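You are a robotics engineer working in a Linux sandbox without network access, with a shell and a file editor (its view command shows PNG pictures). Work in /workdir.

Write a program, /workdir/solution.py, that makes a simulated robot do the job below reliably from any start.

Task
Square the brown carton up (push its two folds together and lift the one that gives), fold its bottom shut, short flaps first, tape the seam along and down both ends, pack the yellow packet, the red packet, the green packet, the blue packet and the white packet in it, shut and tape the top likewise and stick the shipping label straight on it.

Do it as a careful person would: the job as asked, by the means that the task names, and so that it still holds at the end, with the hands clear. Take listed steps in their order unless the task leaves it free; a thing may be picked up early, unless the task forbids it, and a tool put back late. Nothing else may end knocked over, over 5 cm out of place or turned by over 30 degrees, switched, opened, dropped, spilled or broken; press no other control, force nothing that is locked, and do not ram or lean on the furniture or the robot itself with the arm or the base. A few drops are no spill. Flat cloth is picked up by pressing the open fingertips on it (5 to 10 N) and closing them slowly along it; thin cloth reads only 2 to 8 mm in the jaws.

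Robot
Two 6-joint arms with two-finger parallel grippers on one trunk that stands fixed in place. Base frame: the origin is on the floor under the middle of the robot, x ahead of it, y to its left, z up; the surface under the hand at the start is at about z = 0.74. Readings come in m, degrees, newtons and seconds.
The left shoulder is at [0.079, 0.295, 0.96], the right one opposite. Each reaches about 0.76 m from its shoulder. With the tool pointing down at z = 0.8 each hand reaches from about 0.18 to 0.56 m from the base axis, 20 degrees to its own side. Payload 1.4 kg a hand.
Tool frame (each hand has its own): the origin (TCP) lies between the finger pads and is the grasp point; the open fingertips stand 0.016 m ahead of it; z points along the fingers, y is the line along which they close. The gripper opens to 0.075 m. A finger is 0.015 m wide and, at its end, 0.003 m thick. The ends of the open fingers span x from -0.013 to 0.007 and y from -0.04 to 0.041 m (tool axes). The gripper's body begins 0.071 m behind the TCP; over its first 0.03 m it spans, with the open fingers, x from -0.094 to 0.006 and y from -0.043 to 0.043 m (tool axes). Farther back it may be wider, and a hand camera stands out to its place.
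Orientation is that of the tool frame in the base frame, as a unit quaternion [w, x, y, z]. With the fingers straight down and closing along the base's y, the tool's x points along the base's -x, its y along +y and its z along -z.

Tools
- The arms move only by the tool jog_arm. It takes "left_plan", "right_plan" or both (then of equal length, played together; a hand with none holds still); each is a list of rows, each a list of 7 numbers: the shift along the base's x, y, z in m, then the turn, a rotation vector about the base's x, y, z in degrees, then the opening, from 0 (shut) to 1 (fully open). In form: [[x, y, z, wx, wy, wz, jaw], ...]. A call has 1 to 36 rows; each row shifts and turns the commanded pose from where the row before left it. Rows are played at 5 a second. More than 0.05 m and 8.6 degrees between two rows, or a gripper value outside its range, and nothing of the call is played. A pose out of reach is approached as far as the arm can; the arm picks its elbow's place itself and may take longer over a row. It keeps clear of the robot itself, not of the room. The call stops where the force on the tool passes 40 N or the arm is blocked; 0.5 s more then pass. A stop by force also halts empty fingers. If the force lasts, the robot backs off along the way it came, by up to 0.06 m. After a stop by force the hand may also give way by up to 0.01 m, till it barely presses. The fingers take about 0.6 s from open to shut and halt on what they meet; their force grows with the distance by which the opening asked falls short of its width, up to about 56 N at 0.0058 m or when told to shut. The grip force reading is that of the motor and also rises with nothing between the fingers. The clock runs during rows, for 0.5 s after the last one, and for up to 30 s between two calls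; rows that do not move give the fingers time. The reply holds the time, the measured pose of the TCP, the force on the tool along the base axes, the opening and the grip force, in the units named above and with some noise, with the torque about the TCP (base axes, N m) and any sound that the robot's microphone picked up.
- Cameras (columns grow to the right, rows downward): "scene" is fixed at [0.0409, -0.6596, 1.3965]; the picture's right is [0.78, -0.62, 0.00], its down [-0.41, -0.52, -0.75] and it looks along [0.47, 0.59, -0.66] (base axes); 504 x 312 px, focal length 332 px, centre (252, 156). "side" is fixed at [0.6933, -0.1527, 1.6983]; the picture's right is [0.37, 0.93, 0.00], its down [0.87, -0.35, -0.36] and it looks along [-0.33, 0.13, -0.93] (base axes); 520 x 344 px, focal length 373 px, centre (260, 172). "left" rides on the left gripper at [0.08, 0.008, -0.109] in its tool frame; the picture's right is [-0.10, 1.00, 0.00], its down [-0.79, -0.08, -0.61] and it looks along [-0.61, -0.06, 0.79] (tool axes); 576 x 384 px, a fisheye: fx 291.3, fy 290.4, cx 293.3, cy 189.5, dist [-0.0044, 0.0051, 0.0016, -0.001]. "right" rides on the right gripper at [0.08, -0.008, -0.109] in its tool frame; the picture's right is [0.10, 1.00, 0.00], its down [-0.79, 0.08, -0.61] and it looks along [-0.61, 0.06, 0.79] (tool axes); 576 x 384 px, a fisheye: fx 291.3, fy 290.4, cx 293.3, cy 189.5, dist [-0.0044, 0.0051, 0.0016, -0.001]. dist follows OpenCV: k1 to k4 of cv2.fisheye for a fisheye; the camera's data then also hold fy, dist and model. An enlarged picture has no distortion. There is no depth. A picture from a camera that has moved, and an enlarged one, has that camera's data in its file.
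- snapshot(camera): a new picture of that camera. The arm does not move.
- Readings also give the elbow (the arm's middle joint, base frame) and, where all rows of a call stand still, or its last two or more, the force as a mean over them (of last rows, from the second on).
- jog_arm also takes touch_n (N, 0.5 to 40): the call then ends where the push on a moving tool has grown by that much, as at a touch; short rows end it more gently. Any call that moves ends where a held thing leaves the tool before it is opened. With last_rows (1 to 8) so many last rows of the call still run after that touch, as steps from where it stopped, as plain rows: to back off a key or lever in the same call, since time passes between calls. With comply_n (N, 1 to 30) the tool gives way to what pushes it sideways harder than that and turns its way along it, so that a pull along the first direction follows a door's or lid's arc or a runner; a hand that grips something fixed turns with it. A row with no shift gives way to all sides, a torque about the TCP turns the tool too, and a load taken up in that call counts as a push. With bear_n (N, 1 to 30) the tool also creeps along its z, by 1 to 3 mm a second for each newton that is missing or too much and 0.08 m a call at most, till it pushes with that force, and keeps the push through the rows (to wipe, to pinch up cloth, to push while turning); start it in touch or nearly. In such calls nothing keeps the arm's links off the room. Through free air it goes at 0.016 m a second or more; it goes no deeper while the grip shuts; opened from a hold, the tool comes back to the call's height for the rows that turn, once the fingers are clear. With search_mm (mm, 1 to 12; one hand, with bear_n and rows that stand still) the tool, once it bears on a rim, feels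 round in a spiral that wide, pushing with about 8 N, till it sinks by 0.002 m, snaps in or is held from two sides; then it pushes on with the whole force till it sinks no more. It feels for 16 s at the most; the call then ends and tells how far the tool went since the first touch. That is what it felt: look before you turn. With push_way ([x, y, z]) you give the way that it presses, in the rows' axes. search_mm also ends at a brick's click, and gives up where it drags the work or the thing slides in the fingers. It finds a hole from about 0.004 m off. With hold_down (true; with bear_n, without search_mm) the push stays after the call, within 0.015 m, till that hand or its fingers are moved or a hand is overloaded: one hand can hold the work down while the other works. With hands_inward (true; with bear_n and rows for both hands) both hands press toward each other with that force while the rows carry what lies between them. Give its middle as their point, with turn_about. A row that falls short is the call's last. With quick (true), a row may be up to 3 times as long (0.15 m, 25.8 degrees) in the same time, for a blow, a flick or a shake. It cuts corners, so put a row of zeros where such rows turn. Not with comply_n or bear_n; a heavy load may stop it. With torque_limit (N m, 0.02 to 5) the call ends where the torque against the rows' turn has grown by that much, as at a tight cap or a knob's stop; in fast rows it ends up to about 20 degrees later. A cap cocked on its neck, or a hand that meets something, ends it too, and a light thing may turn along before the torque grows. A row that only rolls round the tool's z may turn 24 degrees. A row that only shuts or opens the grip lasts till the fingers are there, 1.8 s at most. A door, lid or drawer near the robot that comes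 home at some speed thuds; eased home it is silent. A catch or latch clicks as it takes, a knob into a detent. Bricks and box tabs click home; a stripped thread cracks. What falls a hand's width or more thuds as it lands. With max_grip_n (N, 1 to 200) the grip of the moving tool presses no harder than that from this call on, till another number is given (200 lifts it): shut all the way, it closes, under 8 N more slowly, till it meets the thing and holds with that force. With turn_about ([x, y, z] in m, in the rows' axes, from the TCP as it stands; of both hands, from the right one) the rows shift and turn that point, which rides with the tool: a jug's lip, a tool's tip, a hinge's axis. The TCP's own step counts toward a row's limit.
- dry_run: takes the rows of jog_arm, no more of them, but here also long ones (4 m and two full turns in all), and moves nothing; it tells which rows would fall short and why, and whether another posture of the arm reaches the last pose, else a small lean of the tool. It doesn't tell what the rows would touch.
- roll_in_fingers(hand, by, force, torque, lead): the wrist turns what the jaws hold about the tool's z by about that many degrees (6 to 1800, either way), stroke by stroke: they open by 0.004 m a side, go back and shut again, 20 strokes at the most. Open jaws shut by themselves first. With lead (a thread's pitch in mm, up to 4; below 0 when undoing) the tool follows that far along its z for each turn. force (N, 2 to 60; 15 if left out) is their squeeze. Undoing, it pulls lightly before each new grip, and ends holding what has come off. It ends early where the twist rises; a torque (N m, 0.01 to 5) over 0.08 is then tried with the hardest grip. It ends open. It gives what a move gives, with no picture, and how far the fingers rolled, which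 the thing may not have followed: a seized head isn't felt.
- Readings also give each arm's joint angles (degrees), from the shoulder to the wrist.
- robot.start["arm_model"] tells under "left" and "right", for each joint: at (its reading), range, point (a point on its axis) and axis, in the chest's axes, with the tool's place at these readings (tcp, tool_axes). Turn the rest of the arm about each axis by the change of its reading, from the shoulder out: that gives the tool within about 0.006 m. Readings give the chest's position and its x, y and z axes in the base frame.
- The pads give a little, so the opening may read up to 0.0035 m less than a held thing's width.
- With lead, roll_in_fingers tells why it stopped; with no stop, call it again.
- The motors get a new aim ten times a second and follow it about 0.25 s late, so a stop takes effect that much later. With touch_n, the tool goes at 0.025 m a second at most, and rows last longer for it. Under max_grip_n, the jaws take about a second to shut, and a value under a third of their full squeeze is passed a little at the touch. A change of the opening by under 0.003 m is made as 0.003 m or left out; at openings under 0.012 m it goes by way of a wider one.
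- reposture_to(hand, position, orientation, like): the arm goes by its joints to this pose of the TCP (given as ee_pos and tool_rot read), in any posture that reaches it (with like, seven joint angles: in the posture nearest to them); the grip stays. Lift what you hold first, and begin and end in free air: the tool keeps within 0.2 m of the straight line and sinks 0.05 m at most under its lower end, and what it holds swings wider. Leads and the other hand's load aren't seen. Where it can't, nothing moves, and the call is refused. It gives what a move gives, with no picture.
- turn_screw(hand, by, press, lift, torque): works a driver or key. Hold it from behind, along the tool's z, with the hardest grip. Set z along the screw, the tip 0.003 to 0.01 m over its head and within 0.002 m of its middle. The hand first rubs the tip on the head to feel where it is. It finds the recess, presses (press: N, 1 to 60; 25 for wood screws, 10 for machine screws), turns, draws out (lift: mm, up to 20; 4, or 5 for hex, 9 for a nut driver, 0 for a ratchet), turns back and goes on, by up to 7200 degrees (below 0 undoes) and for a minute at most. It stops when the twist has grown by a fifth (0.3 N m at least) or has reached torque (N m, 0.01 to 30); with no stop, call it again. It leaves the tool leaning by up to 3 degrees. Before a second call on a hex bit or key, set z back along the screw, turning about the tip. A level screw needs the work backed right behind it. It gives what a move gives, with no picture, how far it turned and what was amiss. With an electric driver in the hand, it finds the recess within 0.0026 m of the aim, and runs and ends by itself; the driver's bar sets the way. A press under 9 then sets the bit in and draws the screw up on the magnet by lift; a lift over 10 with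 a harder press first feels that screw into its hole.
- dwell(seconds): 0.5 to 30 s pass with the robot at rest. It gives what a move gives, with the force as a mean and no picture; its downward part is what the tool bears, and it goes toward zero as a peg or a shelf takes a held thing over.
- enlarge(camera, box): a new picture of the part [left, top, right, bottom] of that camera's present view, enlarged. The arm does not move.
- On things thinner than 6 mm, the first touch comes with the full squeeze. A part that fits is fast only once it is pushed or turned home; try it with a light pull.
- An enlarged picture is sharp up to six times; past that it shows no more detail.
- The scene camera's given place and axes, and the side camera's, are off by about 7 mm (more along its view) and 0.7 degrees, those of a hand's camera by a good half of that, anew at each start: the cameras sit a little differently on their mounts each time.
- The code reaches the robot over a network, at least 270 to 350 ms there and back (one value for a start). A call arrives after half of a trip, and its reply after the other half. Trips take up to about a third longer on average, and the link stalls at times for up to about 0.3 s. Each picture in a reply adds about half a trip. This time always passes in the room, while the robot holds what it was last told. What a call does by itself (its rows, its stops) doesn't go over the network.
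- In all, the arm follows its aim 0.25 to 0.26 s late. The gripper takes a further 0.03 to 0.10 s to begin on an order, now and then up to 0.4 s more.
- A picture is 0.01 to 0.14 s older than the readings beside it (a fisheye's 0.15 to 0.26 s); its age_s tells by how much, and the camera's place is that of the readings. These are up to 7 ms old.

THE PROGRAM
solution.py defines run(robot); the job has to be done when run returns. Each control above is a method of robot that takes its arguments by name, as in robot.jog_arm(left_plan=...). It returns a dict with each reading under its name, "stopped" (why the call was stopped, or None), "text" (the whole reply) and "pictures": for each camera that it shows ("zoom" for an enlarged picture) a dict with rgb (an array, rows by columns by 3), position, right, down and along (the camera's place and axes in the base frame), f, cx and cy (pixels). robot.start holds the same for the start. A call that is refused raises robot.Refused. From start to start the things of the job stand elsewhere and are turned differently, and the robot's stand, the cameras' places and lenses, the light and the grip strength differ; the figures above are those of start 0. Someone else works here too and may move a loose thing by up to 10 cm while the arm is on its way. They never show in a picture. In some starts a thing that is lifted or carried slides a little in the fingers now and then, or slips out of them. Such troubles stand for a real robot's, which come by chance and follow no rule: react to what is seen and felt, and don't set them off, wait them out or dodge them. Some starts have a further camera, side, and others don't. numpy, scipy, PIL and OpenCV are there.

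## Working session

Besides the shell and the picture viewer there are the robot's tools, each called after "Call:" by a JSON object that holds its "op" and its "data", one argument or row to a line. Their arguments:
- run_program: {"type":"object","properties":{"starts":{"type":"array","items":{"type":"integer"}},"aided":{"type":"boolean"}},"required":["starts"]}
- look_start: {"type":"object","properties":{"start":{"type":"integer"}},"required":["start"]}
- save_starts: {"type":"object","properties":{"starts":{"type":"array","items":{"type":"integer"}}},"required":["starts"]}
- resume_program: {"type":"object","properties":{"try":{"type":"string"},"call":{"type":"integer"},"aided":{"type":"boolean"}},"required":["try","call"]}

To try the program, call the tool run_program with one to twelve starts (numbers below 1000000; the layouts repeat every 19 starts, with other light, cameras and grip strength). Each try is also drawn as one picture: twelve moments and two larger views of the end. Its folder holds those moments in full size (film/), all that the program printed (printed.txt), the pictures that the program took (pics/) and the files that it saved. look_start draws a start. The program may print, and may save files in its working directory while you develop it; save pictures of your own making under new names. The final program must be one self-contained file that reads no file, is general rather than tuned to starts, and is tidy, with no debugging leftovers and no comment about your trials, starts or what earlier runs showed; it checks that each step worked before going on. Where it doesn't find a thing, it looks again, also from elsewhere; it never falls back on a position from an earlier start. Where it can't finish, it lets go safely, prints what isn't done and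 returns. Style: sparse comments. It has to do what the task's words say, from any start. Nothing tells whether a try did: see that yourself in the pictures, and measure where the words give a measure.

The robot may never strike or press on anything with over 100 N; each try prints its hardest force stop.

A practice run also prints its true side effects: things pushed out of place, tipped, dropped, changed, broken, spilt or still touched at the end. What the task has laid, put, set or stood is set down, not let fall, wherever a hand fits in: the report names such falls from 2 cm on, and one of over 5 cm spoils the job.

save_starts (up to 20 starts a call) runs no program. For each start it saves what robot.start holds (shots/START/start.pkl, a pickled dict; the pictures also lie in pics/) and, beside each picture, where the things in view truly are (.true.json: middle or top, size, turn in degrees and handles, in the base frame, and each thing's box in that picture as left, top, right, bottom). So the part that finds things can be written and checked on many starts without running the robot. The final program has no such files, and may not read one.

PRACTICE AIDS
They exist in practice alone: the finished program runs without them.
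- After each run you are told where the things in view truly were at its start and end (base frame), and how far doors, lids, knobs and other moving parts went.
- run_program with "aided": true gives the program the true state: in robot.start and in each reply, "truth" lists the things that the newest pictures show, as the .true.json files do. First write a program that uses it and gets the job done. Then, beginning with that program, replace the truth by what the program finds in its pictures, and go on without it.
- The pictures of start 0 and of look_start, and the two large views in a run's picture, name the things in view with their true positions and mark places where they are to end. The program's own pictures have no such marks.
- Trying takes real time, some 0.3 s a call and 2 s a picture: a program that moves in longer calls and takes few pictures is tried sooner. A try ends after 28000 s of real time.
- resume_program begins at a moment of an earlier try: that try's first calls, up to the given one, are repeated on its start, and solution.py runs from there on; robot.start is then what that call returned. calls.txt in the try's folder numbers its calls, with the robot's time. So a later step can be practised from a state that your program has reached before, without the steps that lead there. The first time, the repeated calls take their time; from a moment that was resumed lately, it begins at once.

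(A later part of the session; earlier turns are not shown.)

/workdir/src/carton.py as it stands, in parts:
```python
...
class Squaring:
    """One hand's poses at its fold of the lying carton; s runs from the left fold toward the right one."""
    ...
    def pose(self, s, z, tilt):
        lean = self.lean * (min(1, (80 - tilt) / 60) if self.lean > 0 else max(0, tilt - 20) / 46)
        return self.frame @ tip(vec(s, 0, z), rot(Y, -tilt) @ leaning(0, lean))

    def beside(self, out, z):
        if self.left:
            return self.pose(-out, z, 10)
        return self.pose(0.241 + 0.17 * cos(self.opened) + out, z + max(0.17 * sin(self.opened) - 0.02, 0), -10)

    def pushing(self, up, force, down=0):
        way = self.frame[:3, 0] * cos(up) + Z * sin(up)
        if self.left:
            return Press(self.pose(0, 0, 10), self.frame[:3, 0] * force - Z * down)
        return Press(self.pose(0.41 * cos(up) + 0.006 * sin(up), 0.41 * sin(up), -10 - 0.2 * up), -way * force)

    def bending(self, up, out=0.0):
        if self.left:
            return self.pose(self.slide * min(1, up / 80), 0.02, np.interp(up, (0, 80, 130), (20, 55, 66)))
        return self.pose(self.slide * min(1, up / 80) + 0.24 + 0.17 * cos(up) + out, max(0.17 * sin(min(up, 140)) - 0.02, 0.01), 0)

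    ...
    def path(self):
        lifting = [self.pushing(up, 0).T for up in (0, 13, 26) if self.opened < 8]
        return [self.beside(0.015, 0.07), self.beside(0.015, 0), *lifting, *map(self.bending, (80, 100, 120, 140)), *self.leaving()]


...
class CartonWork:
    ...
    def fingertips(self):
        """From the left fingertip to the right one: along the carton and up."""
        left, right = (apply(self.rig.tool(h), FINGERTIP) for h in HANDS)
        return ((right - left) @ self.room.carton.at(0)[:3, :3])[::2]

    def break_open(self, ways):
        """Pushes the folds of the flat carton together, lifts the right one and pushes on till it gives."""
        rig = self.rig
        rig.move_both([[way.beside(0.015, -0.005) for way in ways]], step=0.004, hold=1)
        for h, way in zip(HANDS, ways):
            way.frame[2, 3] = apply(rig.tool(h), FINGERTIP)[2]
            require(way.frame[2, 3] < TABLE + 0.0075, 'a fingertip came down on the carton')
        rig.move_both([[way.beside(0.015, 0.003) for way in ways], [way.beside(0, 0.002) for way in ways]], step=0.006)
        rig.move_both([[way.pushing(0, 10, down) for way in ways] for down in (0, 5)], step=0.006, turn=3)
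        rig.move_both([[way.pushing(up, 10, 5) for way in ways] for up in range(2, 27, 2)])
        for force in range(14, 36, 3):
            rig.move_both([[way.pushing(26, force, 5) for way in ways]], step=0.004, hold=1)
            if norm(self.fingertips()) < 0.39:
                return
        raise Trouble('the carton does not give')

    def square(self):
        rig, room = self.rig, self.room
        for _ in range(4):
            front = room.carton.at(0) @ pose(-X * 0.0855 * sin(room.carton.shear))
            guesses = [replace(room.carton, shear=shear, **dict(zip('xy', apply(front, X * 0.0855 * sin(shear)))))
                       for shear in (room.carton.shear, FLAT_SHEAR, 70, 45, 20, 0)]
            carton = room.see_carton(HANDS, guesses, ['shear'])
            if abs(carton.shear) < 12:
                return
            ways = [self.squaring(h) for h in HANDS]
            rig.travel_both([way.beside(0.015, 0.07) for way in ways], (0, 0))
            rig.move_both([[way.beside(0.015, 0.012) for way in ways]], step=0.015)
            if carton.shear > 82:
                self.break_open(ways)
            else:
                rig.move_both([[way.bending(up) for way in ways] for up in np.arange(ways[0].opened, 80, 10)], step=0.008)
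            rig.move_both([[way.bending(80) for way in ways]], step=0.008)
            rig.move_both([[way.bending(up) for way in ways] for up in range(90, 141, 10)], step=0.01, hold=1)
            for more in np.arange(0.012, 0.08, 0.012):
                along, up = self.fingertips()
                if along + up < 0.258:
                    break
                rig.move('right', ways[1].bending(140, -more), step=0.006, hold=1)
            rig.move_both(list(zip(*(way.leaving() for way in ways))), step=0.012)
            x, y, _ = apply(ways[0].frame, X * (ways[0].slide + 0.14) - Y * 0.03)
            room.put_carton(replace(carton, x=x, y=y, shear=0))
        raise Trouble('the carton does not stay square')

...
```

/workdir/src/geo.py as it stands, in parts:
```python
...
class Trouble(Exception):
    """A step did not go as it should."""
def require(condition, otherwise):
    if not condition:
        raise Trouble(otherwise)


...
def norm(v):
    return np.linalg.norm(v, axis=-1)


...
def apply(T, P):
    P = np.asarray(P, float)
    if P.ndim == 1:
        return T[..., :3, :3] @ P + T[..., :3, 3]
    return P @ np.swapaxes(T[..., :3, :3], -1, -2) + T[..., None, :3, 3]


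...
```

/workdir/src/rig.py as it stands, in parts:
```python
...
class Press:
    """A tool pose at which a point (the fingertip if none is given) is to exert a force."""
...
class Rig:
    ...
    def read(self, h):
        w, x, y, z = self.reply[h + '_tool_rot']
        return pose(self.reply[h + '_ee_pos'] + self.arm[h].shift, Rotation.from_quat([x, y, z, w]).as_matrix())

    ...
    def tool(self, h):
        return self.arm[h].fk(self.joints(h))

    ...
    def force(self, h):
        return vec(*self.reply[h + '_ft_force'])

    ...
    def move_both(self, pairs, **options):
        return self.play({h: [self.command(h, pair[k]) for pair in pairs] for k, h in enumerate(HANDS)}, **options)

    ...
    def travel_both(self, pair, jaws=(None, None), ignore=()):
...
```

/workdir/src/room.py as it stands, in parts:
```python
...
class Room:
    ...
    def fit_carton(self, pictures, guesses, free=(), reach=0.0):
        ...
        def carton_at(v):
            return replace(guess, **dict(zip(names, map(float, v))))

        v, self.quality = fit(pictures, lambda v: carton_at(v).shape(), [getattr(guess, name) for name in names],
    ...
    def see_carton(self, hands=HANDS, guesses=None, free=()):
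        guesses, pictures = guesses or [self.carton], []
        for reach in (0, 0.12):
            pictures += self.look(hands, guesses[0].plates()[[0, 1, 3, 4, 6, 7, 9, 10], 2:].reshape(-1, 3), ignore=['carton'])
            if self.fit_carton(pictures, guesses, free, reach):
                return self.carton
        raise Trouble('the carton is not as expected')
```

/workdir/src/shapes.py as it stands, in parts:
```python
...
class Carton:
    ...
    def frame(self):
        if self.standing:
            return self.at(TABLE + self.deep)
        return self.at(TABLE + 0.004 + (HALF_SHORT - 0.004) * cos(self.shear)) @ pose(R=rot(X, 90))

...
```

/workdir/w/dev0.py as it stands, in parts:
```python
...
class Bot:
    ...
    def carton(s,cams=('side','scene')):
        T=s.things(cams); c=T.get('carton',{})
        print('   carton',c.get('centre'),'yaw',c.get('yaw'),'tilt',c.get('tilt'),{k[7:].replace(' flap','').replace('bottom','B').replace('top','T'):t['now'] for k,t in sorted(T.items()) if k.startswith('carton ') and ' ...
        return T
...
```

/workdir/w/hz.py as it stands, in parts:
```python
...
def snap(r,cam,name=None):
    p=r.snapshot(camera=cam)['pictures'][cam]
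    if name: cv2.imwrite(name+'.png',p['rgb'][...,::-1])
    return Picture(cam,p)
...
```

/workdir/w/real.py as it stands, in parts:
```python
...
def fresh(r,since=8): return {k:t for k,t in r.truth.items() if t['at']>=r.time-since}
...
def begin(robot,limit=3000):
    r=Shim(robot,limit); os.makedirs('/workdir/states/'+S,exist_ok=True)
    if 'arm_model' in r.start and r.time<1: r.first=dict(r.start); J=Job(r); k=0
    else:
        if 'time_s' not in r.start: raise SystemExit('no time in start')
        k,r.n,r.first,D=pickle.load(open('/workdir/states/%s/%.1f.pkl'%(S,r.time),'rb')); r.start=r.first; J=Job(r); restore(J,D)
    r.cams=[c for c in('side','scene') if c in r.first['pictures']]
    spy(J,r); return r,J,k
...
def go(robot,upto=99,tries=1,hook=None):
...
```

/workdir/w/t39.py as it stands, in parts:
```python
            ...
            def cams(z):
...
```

```bash
cd /workdir; cat > w/sq.py <<'E'
from real import *
def trials(robot,T,forces=(6,10,14,18,22,26)):
    r,J,k=begin(robot,1500); rig=J.rig; C=J.carton
    def th():
        snap(r,r.cams[0]); t=fresh(r,.1); return [180-t[k]['now'] if 'back' in k else t[k]['now'] for k in t if k.endswith('wall')][:1]
    for tl,tr,zl,zr,phi in T:
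        c=J.room.see_carton(HANDS,None,['shear'])
        W=[Squaring(h,c,.0,8 if h=='left' else 0) for h in HANDS]; u=W[0].frame[:3,0]
        L=lambda s,z,F=0,d=0:Press(W[0].pose(s,z,tl),u*F-Z*d)
        R=lambda s,z,up=0,F=0:Press(W[1].pose(s*cos(up),s*sin(up)+z,-tr),-(u*cos(up)+Z*sin(up))*F)
        rig.travel_both((L(-.015,.06).T,R(.425,.06).T),(0,0))
        rig.move_both([(L(-.015,.012),R(.425,.012))],step=.015); rig.move_both([(L(-.015,-.003),R(.425,-.003))],step=.004,hold=1)
        print('TRIAL',tl,tr,zl,zr,phi)
        rig.move_both([(L(-.015,zl+.001),R(.425,zr+.001)),(L(0,zl),R(.41,zr))],step=.005,hold=1)
        tips=lambda:' '.join('%s %.0f° F%.0f'%((1000*apply(inv(W[0].frame),apply(rig.tool(h),FINGERTIP))[::2]).round(1),np.degrees(np.arcsin(rig.tool(h)[:3,2]@u)),norm(rig.force(h))) for h in HANDS)
        print('  ',tips())
        try:
            rig.move_both([(L(0,zl,5),R(.41,zr,0,5))],step=.004,hold=1); print('  ',tips())
            rig.move_both([(L(0,zl,6),R(.41,zr,p,6)) for p in np.linspace(1,phi,4)],step=.01,hold=1)
            for F in forces:
                rig.move_both([(L(0,zl,F),R(.41,zr,phi,F))],step=.004,hold=1); t=th(); print('  ',F,t,tips())
                if t and t[0]>10: print('POPPED'); return
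            rig.move_both([(L(0,zl,5),R(.41,zr,phi,5)),(L(0,zl,5),R(.41,zr+.003,0,5))],step=.01)
        except Trouble as e: print('  ',str(e)[:90])
        rig.move_both([(L(-.015,.01),R(.425,.01)),(L(-.015,.06),R(.425,.06))],step=.02)
E
cat > solution.py <<'E'
import sys; sys.path.insert(0,'/workdir/w')
import sq
def run(robot): sq.trials(robot,[(25,0,0,0,5),(25,25,.0035,.0035,5),(20,20,0,.003,12)])
E
```

```text
(no output)
```

Call:
{"op": "resume_program", "data": {
  "try": "067_start3",
  "call": 97,
  "aided": true
}}

```text
start 3: the program ran to its end; ended at 269 s after 19 calls; force stops 0; side effects: ct carton is still touched; ct carton back is still touched; ct carton left is still touched; picture: runs/069_start3/film.png
truly, at the start (base frame, m): brown carton middle [0.455, -0.18, 0.742], turned -90.0 degrees; yellow packet middle [0.308, 0.021, 0.757], turned -112.0 degrees; brown carton inside top [0.41, -0.18, 0.828], turned -90.0 degrees; red packet middle [0.329, 0.141, 0.757], turned -51.0 degrees; green packet middle [0.418, -0.001, 0.757], turned 178.0 degrees; blue packet middle [0.511, 0.062, 0.757], turned -84.0 degrees; white packet middle [0.648, -0.167, 0.757], turned -111.0 degrees; shipping label middle [0.65, 0.065, 0.815], turned -90.0 degrees; brown carton left bottom flap middle [0.365, -0.145, 0.749], turned to 0.0 degrees (shut 90.0, open 0.0); brown carton front bottom flap middle [0.361, -0.18, 0.742], turned to 0.0 degrees (shut 90.0, open 0.0); brown carton left wall middle [0.455, -0.145, 0.749], turned to 2.0 degrees (shut 90.0, open 0.0); brown carton back bottom flap middle [0.361, -0.35, 0.752], turned to 0.0 degrees (shut 90.0, open 0.0); brown carton left top flap middle [0.545, -0.145, 0.749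], turned to 0.0 degrees (shut 90.0, open 0.0); brown carton right bottom flap middle [0.365, -0.385, 0.745], turned to -0.0 degrees (shut 90.0, open 0.0); brown carton back wall middle [0.455, -0.35, 0.752], turned to 178.0 degrees (shut 90.0, open 0.0); brown carton front top flap middle [0.549, -0.18, 0.742], turned to 0.0 degrees (shut 90.0, open 0.0)
truly, at the end (base frame, m): yellow packet middle [0.429, 0.103, 0.757], turned -120.0 degrees; brown carton inside top [0.409, -0.188, 0.829], turned -85.0 degrees; red packet middle [0.329, 0.141, 0.757], turned -51.0 degrees; green packet middle [0.403, 0.203, 0.757], turned -140.0 degrees; blue packet middle [0.511, 0.062, 0.757], turned -84.0 degrees; white packet middle [0.522, 0.175, 0.757], turned -1.0 degrees; shipping label middle [0.65, 0.065, 0.815], turned -90.0 degrees; brown carton left wall middle [0.45, -0.146, 0.768], turned to 14.6 degrees (shut 90.0, open 0.0); brown carton right wall middle [0.469, -0.386, 0.763], turned to 14.6 degrees (shut 90.0, open 0.0); brown carton back wall middle [0.466, -0.348, 0.788], turned to 165.4 degrees (shut 90.0, open 0.0); brown carton right bottom flap middle [0.38, -0.393, 0.763], turned to -0.0 degrees (shut 90.0, open 0.0); brown carton left bottom flap middle [0.36, -0.153, 0.767], turned to 0.2 degrees (shut 90.0, open 0.0); brown carton left top flap middle [0.54, -0.139, 0.768], turned to -0.0 degrees (shut 90.0, open 0.0); brown carton right top flap middle [0.559, -0.379, 0.763], turned to -0.0 degrees (shut 90.0, open 0.0); red tape gun middle [0.444, -0.625, 0.769], turned 24.0 degrees; brown carton back bottom flap middle [0.373, -0.355, 0.788], turned to -0.0 degrees (shut 90.0, open 0.0)
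truly, parts that move: brown carton left bottom flap turns from 90 (shut) to 0 (open) degrees: 0 at the start, 0 to 0.3 on the way, 0.2 at the end; brown carton front bottom flap turns from 90 (shut) to 0 (open) degrees: 0 at the start, 0 to 0 on the way, 0 at the end; brown carton left wall turns from 90 (shut) to 0 (open) degrees: 2 at the start, 2 to 14.6 on the way, 14.6 at the end; brown carton back bottom flap turns from 90 (shut) to 0 (open) degrees: 0 at the start, 0 to 0 on the way, -0 at the end; brown carton left top flap turns from 90 (shut) to 0 (open) degrees: 0 at the start, 0 to 0 on the way, -0 at the end; brown carton right bottom flap turns from 90 (shut) to 0 (open) degrees: -0 at the start, -0 to -0 on the way, -0 at the end; brown carton back wall turns from 90 (shut) to 0 (open) degrees: 178 at the start, 165.4 to 178 on the way, 165.4 at the end; brown carton front top flap turns from 90 (shut) to 0 (open) degrees: 0 at the start, 0 to 0 on the way, 0 at the end
```

```bash
cd $(/workdir/last); cut -c1-200 log.txt
```

```text
  #101 fit True q0.89 (0.455 -0.271 -90 sh87 L e0 n0 f0) err[-1 -5  1] dyaw-0.5 tilt0 bW=178 cpu0.1
TRIAL 25 0 0 0 5
   [-2.1  2.8] 25° F13 [413.1  -0.7] 0° F11
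   [1.  3.2] 24° F17 [410.7  -1.3] 1° F9
   6 [2.0] [1.5 3.5] 24° F15 [408.7  30.7] 1° F10
   10 [2.0] [3.9 4.2] 24° F20 [405.2  32.9] 1° F15
   14 [2.1] [6.2 4.6] 24° F22 [403.4  33.3] 1° F20
   18 [14.6] [8.4 4.1] 23° F23 [399.   33.9] 1° F23
POPPED
```

```bash
cd /workdir; python3 - <<'E'
s=open('src/carton.py').read()
a=s.index("    def beside(self"); b=s.index("    def bending(self")
s=s[:a]+'''    def beside(self, out, z):
        if self.left:
            return self.pose(-out, z, 25)
        return self.pose(0.241 + 0.17 * cos(self.opened) + out, z + max(0.17 * sin(self.opened) - 0.02, 0), 0)

    def pushing(self, up, force, z):
        """The left finger leans out and the right one stands upright: only so does the push open the carton."""
        if self.left:
            return Press(self.pose(0, z, 25), self.frame[:3, 0] * force)
        return Press(self.pose(0.241 + 0.17 * cos(up), 0.001 + 0.17 * sin(up), 0), -self.frame[:3, 0] * force)

'''+s[b:]
s=s.replace("np.interp(up, (0, 80, 130), (20, 55, 66))","np.interp(up, (0, 80, 130), (25, 55, 66))")
s=s.replace("lifting = [self.pushing(up, 0).T for up in (0, 13, 26) if self.opened < 8]","lifting = [self.pushing(up, 0, 0).T for up in (0, 30, 60) if self.opened < 8]")
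a=s.index("    def break_open("); b=s.index("    def square(self")
s=s[:a]+'''    def break_open(self, ways):
        """Pushes the folds of the flat carton together and lifts the right one as it gives."""
        rig = self.rig
        rig.move_both([[way.beside(0.015, -0.004) for way in ways]], step=0.004, hold=1)
        for h, way in zip(HANDS, ways):
            way.frame[2, 3] = apply(rig.tool(h), FINGERTIP)[2]
            require(way.frame[2, 3] < TABLE + 0.0075, 'a fingertip came down on the carton')
        for force, z in ((20, 0.001), (24, 0.002), (27, 0)):
            def push(*stages, **options):
                rig.move_both([[way.pushing(up, force, z) for way in ways] for up, force in stages], **options)

            rig.move_both([[way.beside(0.015, 0.002) for way in ways]], step=0.006)
            push((0, 0), (0, 6), (6, 6), (12, 6), step=0.005)
            push((12, force), step=0.005, hold=2)
            push(*zip(np.linspace(12, 60, 9), np.linspace(force, 4, 9)), step=0.008, hold=1)
            if norm(self.fingertips()) < 0.375:
                return
            push((30, 8), (10, 6), (1, 6), step=0.012)
        raise Trouble('the carton does not give')

'''+s[b:]
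open('src/carton.py','w').write(s)
E
cat > solution.py <<'E'
import sys; sys.path.insert(0,'/workdir/w')
import real
def run(robot): real.go(robot,3,hook=real.chatty)
E
```

```text
(no output)
```

Call:
{"op": "resume_program", "data": {
  "try": "067_start3",
  "call": 97,
  "aided": true
}}

```text
start 3: the program ran to its end; ended at 305 s after 38 calls; force stops 0; side effects: ct carton back is still touched; ct carton left is still touched; picture: runs/070_start3/film.png
truly, at the start (base frame, m): brown carton middle [0.455, -0.18, 0.742], turned -90.0 degrees; yellow packet middle [0.308, 0.021, 0.757], turned -112.0 degrees; brown carton inside top [0.41, -0.18, 0.828], turned -90.0 degrees; red packet middle [0.329, 0.141, 0.757], turned -51.0 degrees; green packet middle [0.418, -0.001, 0.757], turned 178.0 degrees; blue packet middle [0.511, 0.062, 0.757], turned -84.0 degrees; white packet middle [0.648, -0.167, 0.757], turned -111.0 degrees; shipping label middle [0.65, 0.065, 0.815], turned -90.0 degrees; brown carton left bottom flap middle [0.365, -0.145, 0.749], turned to 0.0 degrees (shut 90.0, open 0.0); brown carton front bottom flap middle [0.361, -0.18, 0.742], turned to 0.0 degrees (shut 90.0, open 0.0); brown carton left wall middle [0.455, -0.145, 0.749], turned to 2.0 degrees (shut 90.0, open 0.0); brown carton back bottom flap middle [0.361, -0.35, 0.752], turned to 0.0 degrees (shut 90.0, open 0.0); brown carton left top flap middle [0.545, -0.145, 0.749], turned to 0.0 degrees (shut 90.0, open 0.0); brown carton right bottom flap middle [0.365, -0.385, 0.745], turned to -0.0 degrees (shut 90.0, open 0.0); brown carton back wall middle [0.455, -0.35, 0.752], turned to 178.0 degrees (shut 90.0, open 0.0); brown carton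 front top flap middle [0.549, -0.18, 0.742], turned to 0.0 degrees (shut 90.0, open 0.0)
truly, at the end (base frame, m): yellow packet middle [0.429, 0.103, 0.757], turned -120.0 degrees; brown carton inside top [0.408, -0.178, 0.831], turned -88.0 degrees; red packet middle [0.329, 0.141, 0.757], turned -51.0 degrees; green packet middle [0.403, 0.203, 0.757], turned -140.0 degrees; blue packet middle [0.511, 0.062, 0.757], turned -84.0 degrees; white packet middle [0.522, 0.175, 0.757], turned -1.0 degrees; shipping label middle [0.65, 0.065, 0.815], turned -90.0 degrees; brown carton left wall middle [0.451, -0.14, 0.752], turned to 2.0 degrees (shut 90.0, open 0.0); brown carton back wall middle [0.458, -0.345, 0.751], turned to 178.0 degrees (shut 90.0, open 0.0); brown carton left top flap middle [0.541, -0.137, 0.752], turned to -0.9 degrees (shut 90.0, open 0.0); brown carton right bottom flap middle [0.369, -0.383, 0.743], turned to 0.1 degrees (shut 90.0, open 0.0); brown carton left bottom flap middle [0.361, -0.143, 0.752], turned to -1.0 degrees (shut 90.0, open 0.0); brown carton back top flap middle [0.551, -0.342, 0.75], turned to 0.3 degrees (shut 90.0, open 0.0); brown carton back bottom flap middle [0.364, -0.348, 0.75], turned to 0.3 degrees (shut 90.0, open 0.0); brown carton front top flap middle [0.546, -0.172, 0.745], turned to 0.6 degrees (shut 90.0, open 0.0); brown carton front bottom flap middle [0.358, -0.178, 0.744], turned to 0.4 degrees (shut 90.0, open 0.0)
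truly, parts that move: brown carton left bottom flap turns from 90 (shut) to 0 (open) degrees: 0 at the start, -1 to 0.3 on the way, -1 at the end; brown carton front bottom flap turns from 90 (shut) to 0 (open) degrees: 0 at the start, 0 to 0.4 on the way, 0.4 at the end; brown carton left wall turns from 90 (shut) to 0 (open) degrees: 2 at the start, 2 to 2 on the way, 2 at the end; brown carton back bottom flap turns from 90 (shut) to 0 (open) degrees: 0 at the start, 0 to 0.3 on the way, 0.3 at the end; brown carton left top flap turns from 90 (shut) to 0 (open) degrees: 0 at the start, -0.9 to 0 on the way, -0.9 at the end; brown carton right bottom flap turns from 90 (shut) to 0 (open) degrees: -0 at the start, -0 to 0.1 on the way, 0.1 at the end; brown carton back wall turns from 90 (shut) to 0 (open) degrees: 178 at the start, 178 to 178 on the way, 178 at the end; brown carton front top flap turns from 90 (shut) to 0 (open) degrees: 0 at the start, 0 to 0.6 on the way, 0.6 at the end
```

```bash
cd $(/workdir/last); cut -c1-200 log.txt
```

```text
    #98  l[ 0.381 -0.146  0.952] e[ 4  0 -5] 1° F[ 8 -4  0]
    #100  r[ 0.294 -0.397  0.978] e[-2  1 -1] 1° F[0 2 1]
  #101 fit True q0.87 (0.454 -0.271 -91 sh89 L e0 n0 f0) err[-1 -5 -2] dyaw-0.9 tilt0 bW=178 cpu0.1
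    #102  l[ 0.462 -0.05   0.813] e[0 0 3] 1° F[-12   6   0]
    #103  r[ 0.48  -0.486  0.811] e[-1  5  1] 1° F[-8  5  0]
    #105  l[ 0.462 -0.049  0.756] e[-1  0  4] 1° F[-2  0  4] r[ 0.48  -0.488  0.755] e[-1  3  3] 1° F[0 0 2] bW=178
    #107  l[ 0.461 -0.05   0.74 ] e[-1  0  4] 0° F[-10   6   4] r[ 0.482 -0.489  0.74 ] e[1 2 4] 0° F[0 0 4] bW=178
    #109  l[ 0.461 -0.05   0.742] e[-1  0  0] 0° F[ 9 -4 -2] r[ 0.483 -0.489  0.741] e[2 2 0] 0° F[-6  3  0] bW=178
    #111  l[ 0.458 -0.072  0.748] e[ 2 16 -3] 4° F[5 8 6] r[ 0.491 -0.471  0.773] e[  8 -28  -3] 7° F[  2 -10  -4] bW=178
    #113  l[ 0.432 -0.138  0.775] e[-1  4 -5] 1° F[12 -7 -3] r[ 0.481 -0.373  0.778] e[-2 -3 -3] 1° F[ 5 -3 -2] bW=178
    #115  l[ 0.457 -0.084  0.75 ] e[-1 -3  2] 1° F[ 8 -6  0] r[ 0.484 -0.371  0.885] e[ 1  0 -3] 1° F[ 9 -3 -1] bW=178
    #117  l[ 0.462 -0.145  0.76 ] e[1 5 0] 1° F[1 1 2] r[ 0.481 -0.417  0.887] e[-2  2  0] 1° F[-10   3  -2] bW=178
    #119  l[ 0.461 -0.149  0.76 ] e[0 0 0] 0° F[ 2 -1  1] r[ 0.483 -0.259  0.832] e[-2  1  3] 1° F[-2 -1  3] bW=178
    #121  l[ 0.462 -0.107  0.8  ] e[ 0 -2 -1] 1° F[ 0  0 -4] r[ 0.482 -0.495  0.907] e[ 1 -1  0] 1° F[-12   6  -3] bW=178
    #122  l[ 0.349 -0.142  1.003] e[2 2 0] 1° F[-2  2 -4]
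    #124  r[ 0.272 -0.303  0.996] e[-4 -1  0] 1° F[ 3 -2  2]
  #125 fit True q0.89 (0.456 -0.263 -88 sh142 L e0 n0 f0) err[  1 -16 -71] bW=178 cpu0.1
    #126  l[ 0.456 -0.077  0.814] e[ 1 -2  4] 1° F[-8  6  0]
    #127  r[ 0.466 -0.448  0.81 ] e[0 2 0] 1° F[-7  3  1]
    #129  l[ 0.454 -0.074  0.755] e[-1  1  3] 1° F[0 0 3] r[ 0.465 -0.448  0.754] e[-1  2  2] 1° F[-1  0  2] bW=178
    #131  l[ 0.453 -0.076  0.75 ] e[-2 -1 14] 2° F[ 0  3 15] r[ 0.465 -0.449  0.747] e[-1  1 11] 1° F[-2  0 19] bW=178
!! TROUBLE squaring the carton : a fingertip came down on the carton ['square:164', 'break_open:137', 'require:26'] call 131
   t302 l p[ 0.453 -0.069  0.764] e[-2. -1. 14.] er2.3 F[ 0.4  3.4 14.9] o0.0006 g0 q[34 69 51 44 68 39]
   t302 r p[ 0.463 -0.449  0.763] e[-1.  1. 11.] er0.6 F[-1.5  0.2 19.1] o0.0009 g0 q[-19  51  82  40  87 -21]
   now (0.456 -0.263 -88 sh142 L e0 n0 f0) err[  2 -38 -49] bW=178
STOPPED at step 3
```

```bash
cd /workdir; python3 - <<'E'
s=open('src/carton.py').read()
s=s.replace("def pushing(self, up, force, z):","def pushing(self, up, force):")
s=s.replace("return Press(self.pose(0, z, 25), self.frame[:3, 0] * force)","return Press(self.pose(0, 0, 25), self.frame[:3, 0] * 0.5 * force - Z * min(force, 5))")
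s=s.replace("self.pushing(up, 0, 0).T","self.pushing(up, 0).T")
a=s.index("        for force, z in ((20"); b=s.index("        raise Trouble('the carton does not give')")
s=s[:a]+'''
        def push(*stages, **options):
            rig.move_both([[way.pushing(*stage) for way in ways] for stage in stages], **options)

        rig.move_both([[way.beside(out, 0.002) for way in ways] for out in (0.015, 0.001)], step=0.006)
        for force in (21, 25, 29):
            push((0, 0), (0, 7), (6, 7), (12, 7), step=0.005)
            push((12, force), step=0.005, hold=2)
            push(*zip(np.linspace(12, 60, 9), np.linspace(force, 5, 9)), step=0.008, hold=1)
            if norm(self.fingertips()) < 0.375:
                return
            push((30, 8), (10, 7), (1, 7), step=0.012)
'''+s[b:]
s=s.replace("if carton.shear > 82:","if carton.shear == FLAT_SHEAR:")
open('src/carton.py','w').write(s)
s=open('src/room.py').read()
s=s.replace('''            return replace(guess, **dict(zip(names, map(float, v))))
''','''            carton = replace(guess, **dict(zip(names, map(float, v))))
            return replace(carton, shear=FLAT_SHEAR) if carton.shear > 80 else carton
''')
open('src/room.py','w').write(s)
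E
```

```text
(no output)
```

Call:
{"op": "resume_program", "data": {
  "try": "067_start3",
  "call": 97,
  "aided": true
}}

```text
start 3: the program ran to its end; ended at 405 s after 78 calls; force stops 0; side effects: none; picture: runs/071_start3/film.png
truly, at the start (base frame, m): brown carton middle [0.455, -0.18, 0.742], turned -90.0 degrees; yellow packet middle [0.308, 0.021, 0.757], turned -112.0 degrees; brown carton inside top [0.41, -0.18, 0.828], turned -90.0 degrees; red packet middle [0.329, 0.141, 0.757], turned -51.0 degrees; green packet middle [0.418, -0.001, 0.757], turned 178.0 degrees; blue packet middle [0.511, 0.062, 0.757], turned -84.0 degrees; white packet middle [0.648, -0.167, 0.757], turned -111.0 degrees; shipping label middle [0.65, 0.065, 0.815], turned -90.0 degrees; brown carton left bottom flap middle [0.365, -0.145, 0.749], turned to 0.0 degrees (shut 90.0, open 0.0); brown carton front bottom flap middle [0.361, -0.18, 0.742], turned to 0.0 degrees (shut 90.0, open 0.0); brown carton left wall middle [0.455, -0.145, 0.749], turned to 2.0 degrees (shut 90.0, open 0.0); brown carton back bottom flap middle [0.361, -0.35, 0.752], turned to 0.0 degrees (shut 90.0, open 0.0); brown carton left top flap middle [0.545, -0.145, 0.749], turned to 0.0 degrees (shut 90.0, open 0.0); brown carton right bottom flap middle [0.365, -0.385, 0.745], turned to -0.0 degrees (shut 90.0, open 0.0); brown carton back wall middle [0.455, -0.35, 0.752], turned to 178.0 degrees (shut 90.0, open 0.0); brown carton front top flap middle [0.549, -0.18, 0.742], turned to 0.0 degrees (shut 90.0, open 0.0)
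truly, at the end (base frame, m): yellow packet middle [0.429, 0.103, 0.757], turned -120.0 degrees; brown carton inside top [0.408, -0.137, 0.828], turned -84.0 degrees; red packet middle [0.329, 0.141, 0.757], turned -51.0 degrees; green packet middle [0.403, 0.203, 0.757], turned -140.0 degrees; blue packet middle [0.507, 0.084, 0.757], turned -83.0 degrees; white packet middle [0.522, 0.175, 0.757], turned -1.0 degrees; shipping label middle [0.65, 0.065, 0.815], turned -90.0 degrees; brown carton left bottom flap middle [0.359, -0.107, 0.748], turned to 0.3 degrees (shut 90.0, open 0.0); brown carton front bottom flap middle [0.359, -0.143, 0.742], turned to 0.0 degrees (shut 90.0, open 0.0); brown carton left wall middle [0.449, -0.098, 0.749], turned to 2.0 degrees (shut 90.0, open 0.0); brown carton back bottom flap middle [0.377, -0.312, 0.751], turned to 0.4 degrees (shut 90.0, open 0.0); brown carton right bottom flap middle [0.384, -0.346, 0.745], turned to -0.1 degrees (shut 90.0, open 0.0); brown carton left top flap middle [0.538, -0.089, 0.749], turned to 0.1 degrees (shut 90.0, open 0.0); brown carton front top flap middle [0.546, -0.123, 0.742], turned to 0.2 degrees (shut 90.0, open 0.0); brown carton back wall middle [0.47, -0.302, 0.752], turned to 178.0 degrees (shut 90.0, open 0.0); brown carton back top flap middle [0.563, -0.292, 0.751], turned to 0.2 degrees (shut 90.0, open 0.0)
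truly, parts that move: brown carton left bottom flap turns from 90 (shut) to 0 (open) degrees: 0 at the start, 0 to 0.3 on the way, 0.3 at the end; brown carton front bottom flap turns from 90 (shut) to 0 (open) degrees: 0 at the start, -0.1 to 0 on the way, 0 at the end; brown carton left wall turns from 90 (shut) to 0 (open) degrees: 2 at the start, 2 to 2.1 on the way, 2 at the end; brown carton back bottom flap turns from 90 (shut) to 0 (open) degrees: 0 at the start, 0 to 0.4 on the way, 0.4 at the end; brown carton left top flap turns from 90 (shut) to 0 (open) degrees: 0 at the start, 0 to 0.1 on the way, 0.1 at the end; brown carton right bottom flap turns from 90 (shut) to 0 (open) degrees: -0 at the start, -0.1 to -0 on the way, -0.1 at the end; brown carton back wall turns from 90 (shut) to 0 (open) degrees: 178 at the start, 178 to 178 on the way, 178 at the end; brown carton front top flap turns from 90 (shut) to 0 (open) degrees: 0 at the start, 0 to 0.2 on the way, 0.2 at the end
```

```bash
cd $(/workdir/last); cut -c1-200 log.txt | tail -n +6
```

```text
    #105  l[ 0.462 -0.049  0.757] e[0 1 5] 1° F[0 0 3] r[ 0.48  -0.487  0.755] e[-1  3  3] 1° F[-1  0  4] bW=178
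    #107  l[ 0.461 -0.05   0.741] e[-1  0  5] 0° F[1 0 3] r[ 0.481 -0.489  0.739] e[0 2 3] 0° F[0 0 3] bW=178
    #109  l[ 0.464 -0.063  0.746] e[2 1 3] 1° F[-11   7   2] r[ 0.478 -0.476  0.74 ] e[-3  1 -1] 1° F[10 -5 -3] bW=178
    #111  l[ 0.462 -0.064  0.744] e[4 7 8] 1° F[-5 12 15] r[ 0.49  -0.468  0.772] e[  7 -30  -3] 8° F[ 2 -9 -3] bW=178
    #113  l[ 0.453 -0.061  0.745] e[ 4 37 -2] 8° F[11 16 18] r[ 0.505 -0.452  0.774] e[ 23 -81  -9] 22° F[  7 -27   0] bW=178 lW=2
    #115  l[ 0.455 -0.054  0.744] e[-4 13 10] 2° F[-5 14 17] r[ 0.509 -0.423  0.894] e[ 25 -53   5] 15° F[  2 -19   4] bW=178 lW=2
    #117  l[ 0.454 -0.057  0.744] e[-3 14  9] 3° F[ 4  9 20] r[ 0.488 -0.462  0.744] e[  5 -21   1] 6° F[ 0 -5  2] bW=178 lW=2
    #119  l[ 0.456 -0.062  0.745] e[-2  9  9] 2° F[-5 12 15] r[ 0.489 -0.465  0.771] e[  6 -27  -4] 7° F[  1 -10  -4] bW=178
    #121  l[ 0.446 -0.061  0.747] e[ 0 44 -4] 10° F[ 1 24 17] r[ 0.51  -0.445  0.774] e[ 28 -93 -12] 25° F[  7 -28   2] bW=178 lW=2
    #123  l[ 0.448 -0.053  0.746] e[-10  14  12] 4° F[ 7  6 17] r[ 0.512 -0.419  0.892] e[ 27 -50   4] 14° F[  9 -18   5] bW=178 lW=2
    #125  l[ 0.448 -0.056  0.746] e[-10  15  10] 4° F[ 7  6 17] r[ 0.488 -0.458  0.747] e[  5 -17   5] 5° F[-1 -5  2] bW=178
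    #127  l[ 0.454 -0.064  0.746] e[-4  8 11] 2° F[-9 12 14] r[ 0.489 -0.463  0.772] e[  6 -25  -3] 6° F[ 0 -8 -4] bW=178
    #129  l[ 0.438 -0.104  0.762] e[-4 11  7] 3° F[ 7  6 12] r[ 0.495 -0.374  0.777] e[ 16 -44 -14] 14° F[  1 -12  -1] bW=178
    #131  l[ 0.456 -0.085  0.75 ] e[ -2 -17  16] 6° F[-1 -2  8] r[ 0.486 -0.364  0.887] e[ 3  1 -1] 1° F[-4  1 -2] bW=178
    #133  l[ 0.463 -0.146  0.762] e[2 3 1] 1° F[0 1 3] r[ 0.485 -0.418  0.888] e[3 1 2] 1° F[-10   3  -3] bW=178
    #135  l[ 0.462 -0.148  0.761] e[1 2 0] 0° F[ 1 -1  1] r[ 0.483 -0.259  0.829] e[-1  1  1] 1° F[0 0 2] bW=178
    #137  l[ 0.462 -0.105  0.8  ] e[ 0  0 -1] 1° F[ 2 -2 -3] r[ 0.485 -0.495  0.908] e[ 4 -1  1] 1° F[-11   5  -3] bW=178
    #138  l[ 0.348 -0.143  1.004] e[1 2 1] 1° F[ 4 -3 -1]
    #140  r[ 0.275 -0.304  0.998] e[-1 -3  1] 1° F[ 4 -2  3]
  #141 fit True q0.88 (0.460 -0.202 -84 sh-89 L e0 n0 f0) err[ 2 -3 -4] bW=178 cpu0.2
    #142  l[ 0.433 -0.15   0.812] e[-2  5  2] 0° F[ 3 -3  2]
    #143  r[ 0.468 -0.247  0.809] e[-3  5  0] 1° F[-7 -1  1]
    #145  l[ 0.434 -0.149  0.756] e[-1  6  4] 0° F[-2  0  3] r[ 0.471 -0.25   0.755] e[1 2 3] 1° F[1 1 2] bW=178
    #146  l[ 0.434 -0.149  0.756] e[-1  6  4] 0° F[-2  0  3] r[ 0.471 -0.25   0.755] e[1 2 3] 1° F[1 1 2] bW=178
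    #148  l[ 0.439 -0.165  0.761] e[2 4 2] 1° F[1 1 3] r[ 0.493 -0.435  0.889] e[ 3 -1  2] 1° F[-9  3 -3] bW=178
    #150  l[ 0.438 -0.167  0.761] e[1 2 1] 1° F[-2  1  4] r[ 0.472 -0.275  0.831] e[-1  1  2] 1° F[-5 -1  2] bW=178
    #152  l[ 0.433 -0.124  0.799] e[ 1  1 -1] 0° F[ 2 -2 -4] r[ 0.5   -0.532  0.909] e[ 1 -2  2] 1° F[-3  3  0] bW=178
    #153  l[ 0.342 -0.127  1.022] e[ 4  2 -1] 1° F[ 0  1 -4]
    #155  r[ 0.356 -0.379  1.035] e[ 0  1 -2] 1° F[ 4 -1  4]
  #156 fit True q0.87 (0.461 -0.212 -84 sh-91 L e0 n0 f0) err[ 1 -4 -4] dyaw0.0 tilt0 bW=178 cpu0.2
    #157  l[ 0.437 -0.163  0.817] e[1 1 7] 1° F[-8  9  0]
    #158  r[ 0.444 -0.268  0.81 ] e[-2 -3  0] 2° F[0 0 2]
    #160  l[ 0.434 -0.162  0.756] e[-2  3  4] 0° F[-2  1  2] r[ 0.446 -0.265  0.754] e[-1  0  2] 1° F[-6  0  2] tilt0 bW=178
    #161  l[ 0.434 -0.162  0.756] e[-2  3  4] 0° F[-2  1  2] r[ 0.446 -0.265  0.754] e[-1  0  2] 1° F[-6  0  2] tilt0 bW=178
    #163  l[ 0.439 -0.174  0.761] e[1 5 1] 1° F[0 0 3] r[ 0.466 -0.451  0.89 ] e[ 1 -3  2] 1° F[-8  3 -1] tilt0 bW=178
    #165  l[ 0.438 -0.175  0.762] e[1 4 2] 1° F[0 0 5] r[ 0.448 -0.291  0.831] e[-1 -2  2] 1° F[-2 -1  4] tilt0 bW=178
    #167  l[ 0.433 -0.132  0.801] e[1 3 1] 1° F[ 6 -4 -4] r[ 0.477 -0.547  0.909] e[ 1 -4  2] 1° F[-10   6  -3] tilt0 bW=178
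    #168  l[ 0.336 -0.121  1.003] e[ 0  2 -2] 0° F[ 0  0 -4]
    #170  r[ 0.255 -0.298  1.012] e[ 0 -4  0] 1° F[ 2 -2  3]
  #171 fit True q0.86 (0.462 -0.218 -84 sh87 L e0 n0 f0) err[1 0 1] dyaw0.4 tilt0 bW=178 cpu0.1
!! TROUBLE squaring the carton : there is no room to square the carton ['square:161', 'squaring:124', 'first_that_fits:14', 'require:26'] call 171
   t402 l p[ 0.335 -0.111  1.017] e[-0.  3. -1.] er0.3 F[ 6.5 -6.4  2.1] o0.0750 g0 q[44 33 63 56 65 47]
   t402 r p[ 0.249 -0.301  1.027] e[ 0. -4.  0.] er1.0 F[ 2.3 -2.   3.4] o0.0750 g0 q[ -6 -25 114  70  79 -11]
   now (0.462 -0.218 -84 sh87 L e0 n0 f0) err[1 1 1] bW=178
STOPPED at step 3
```

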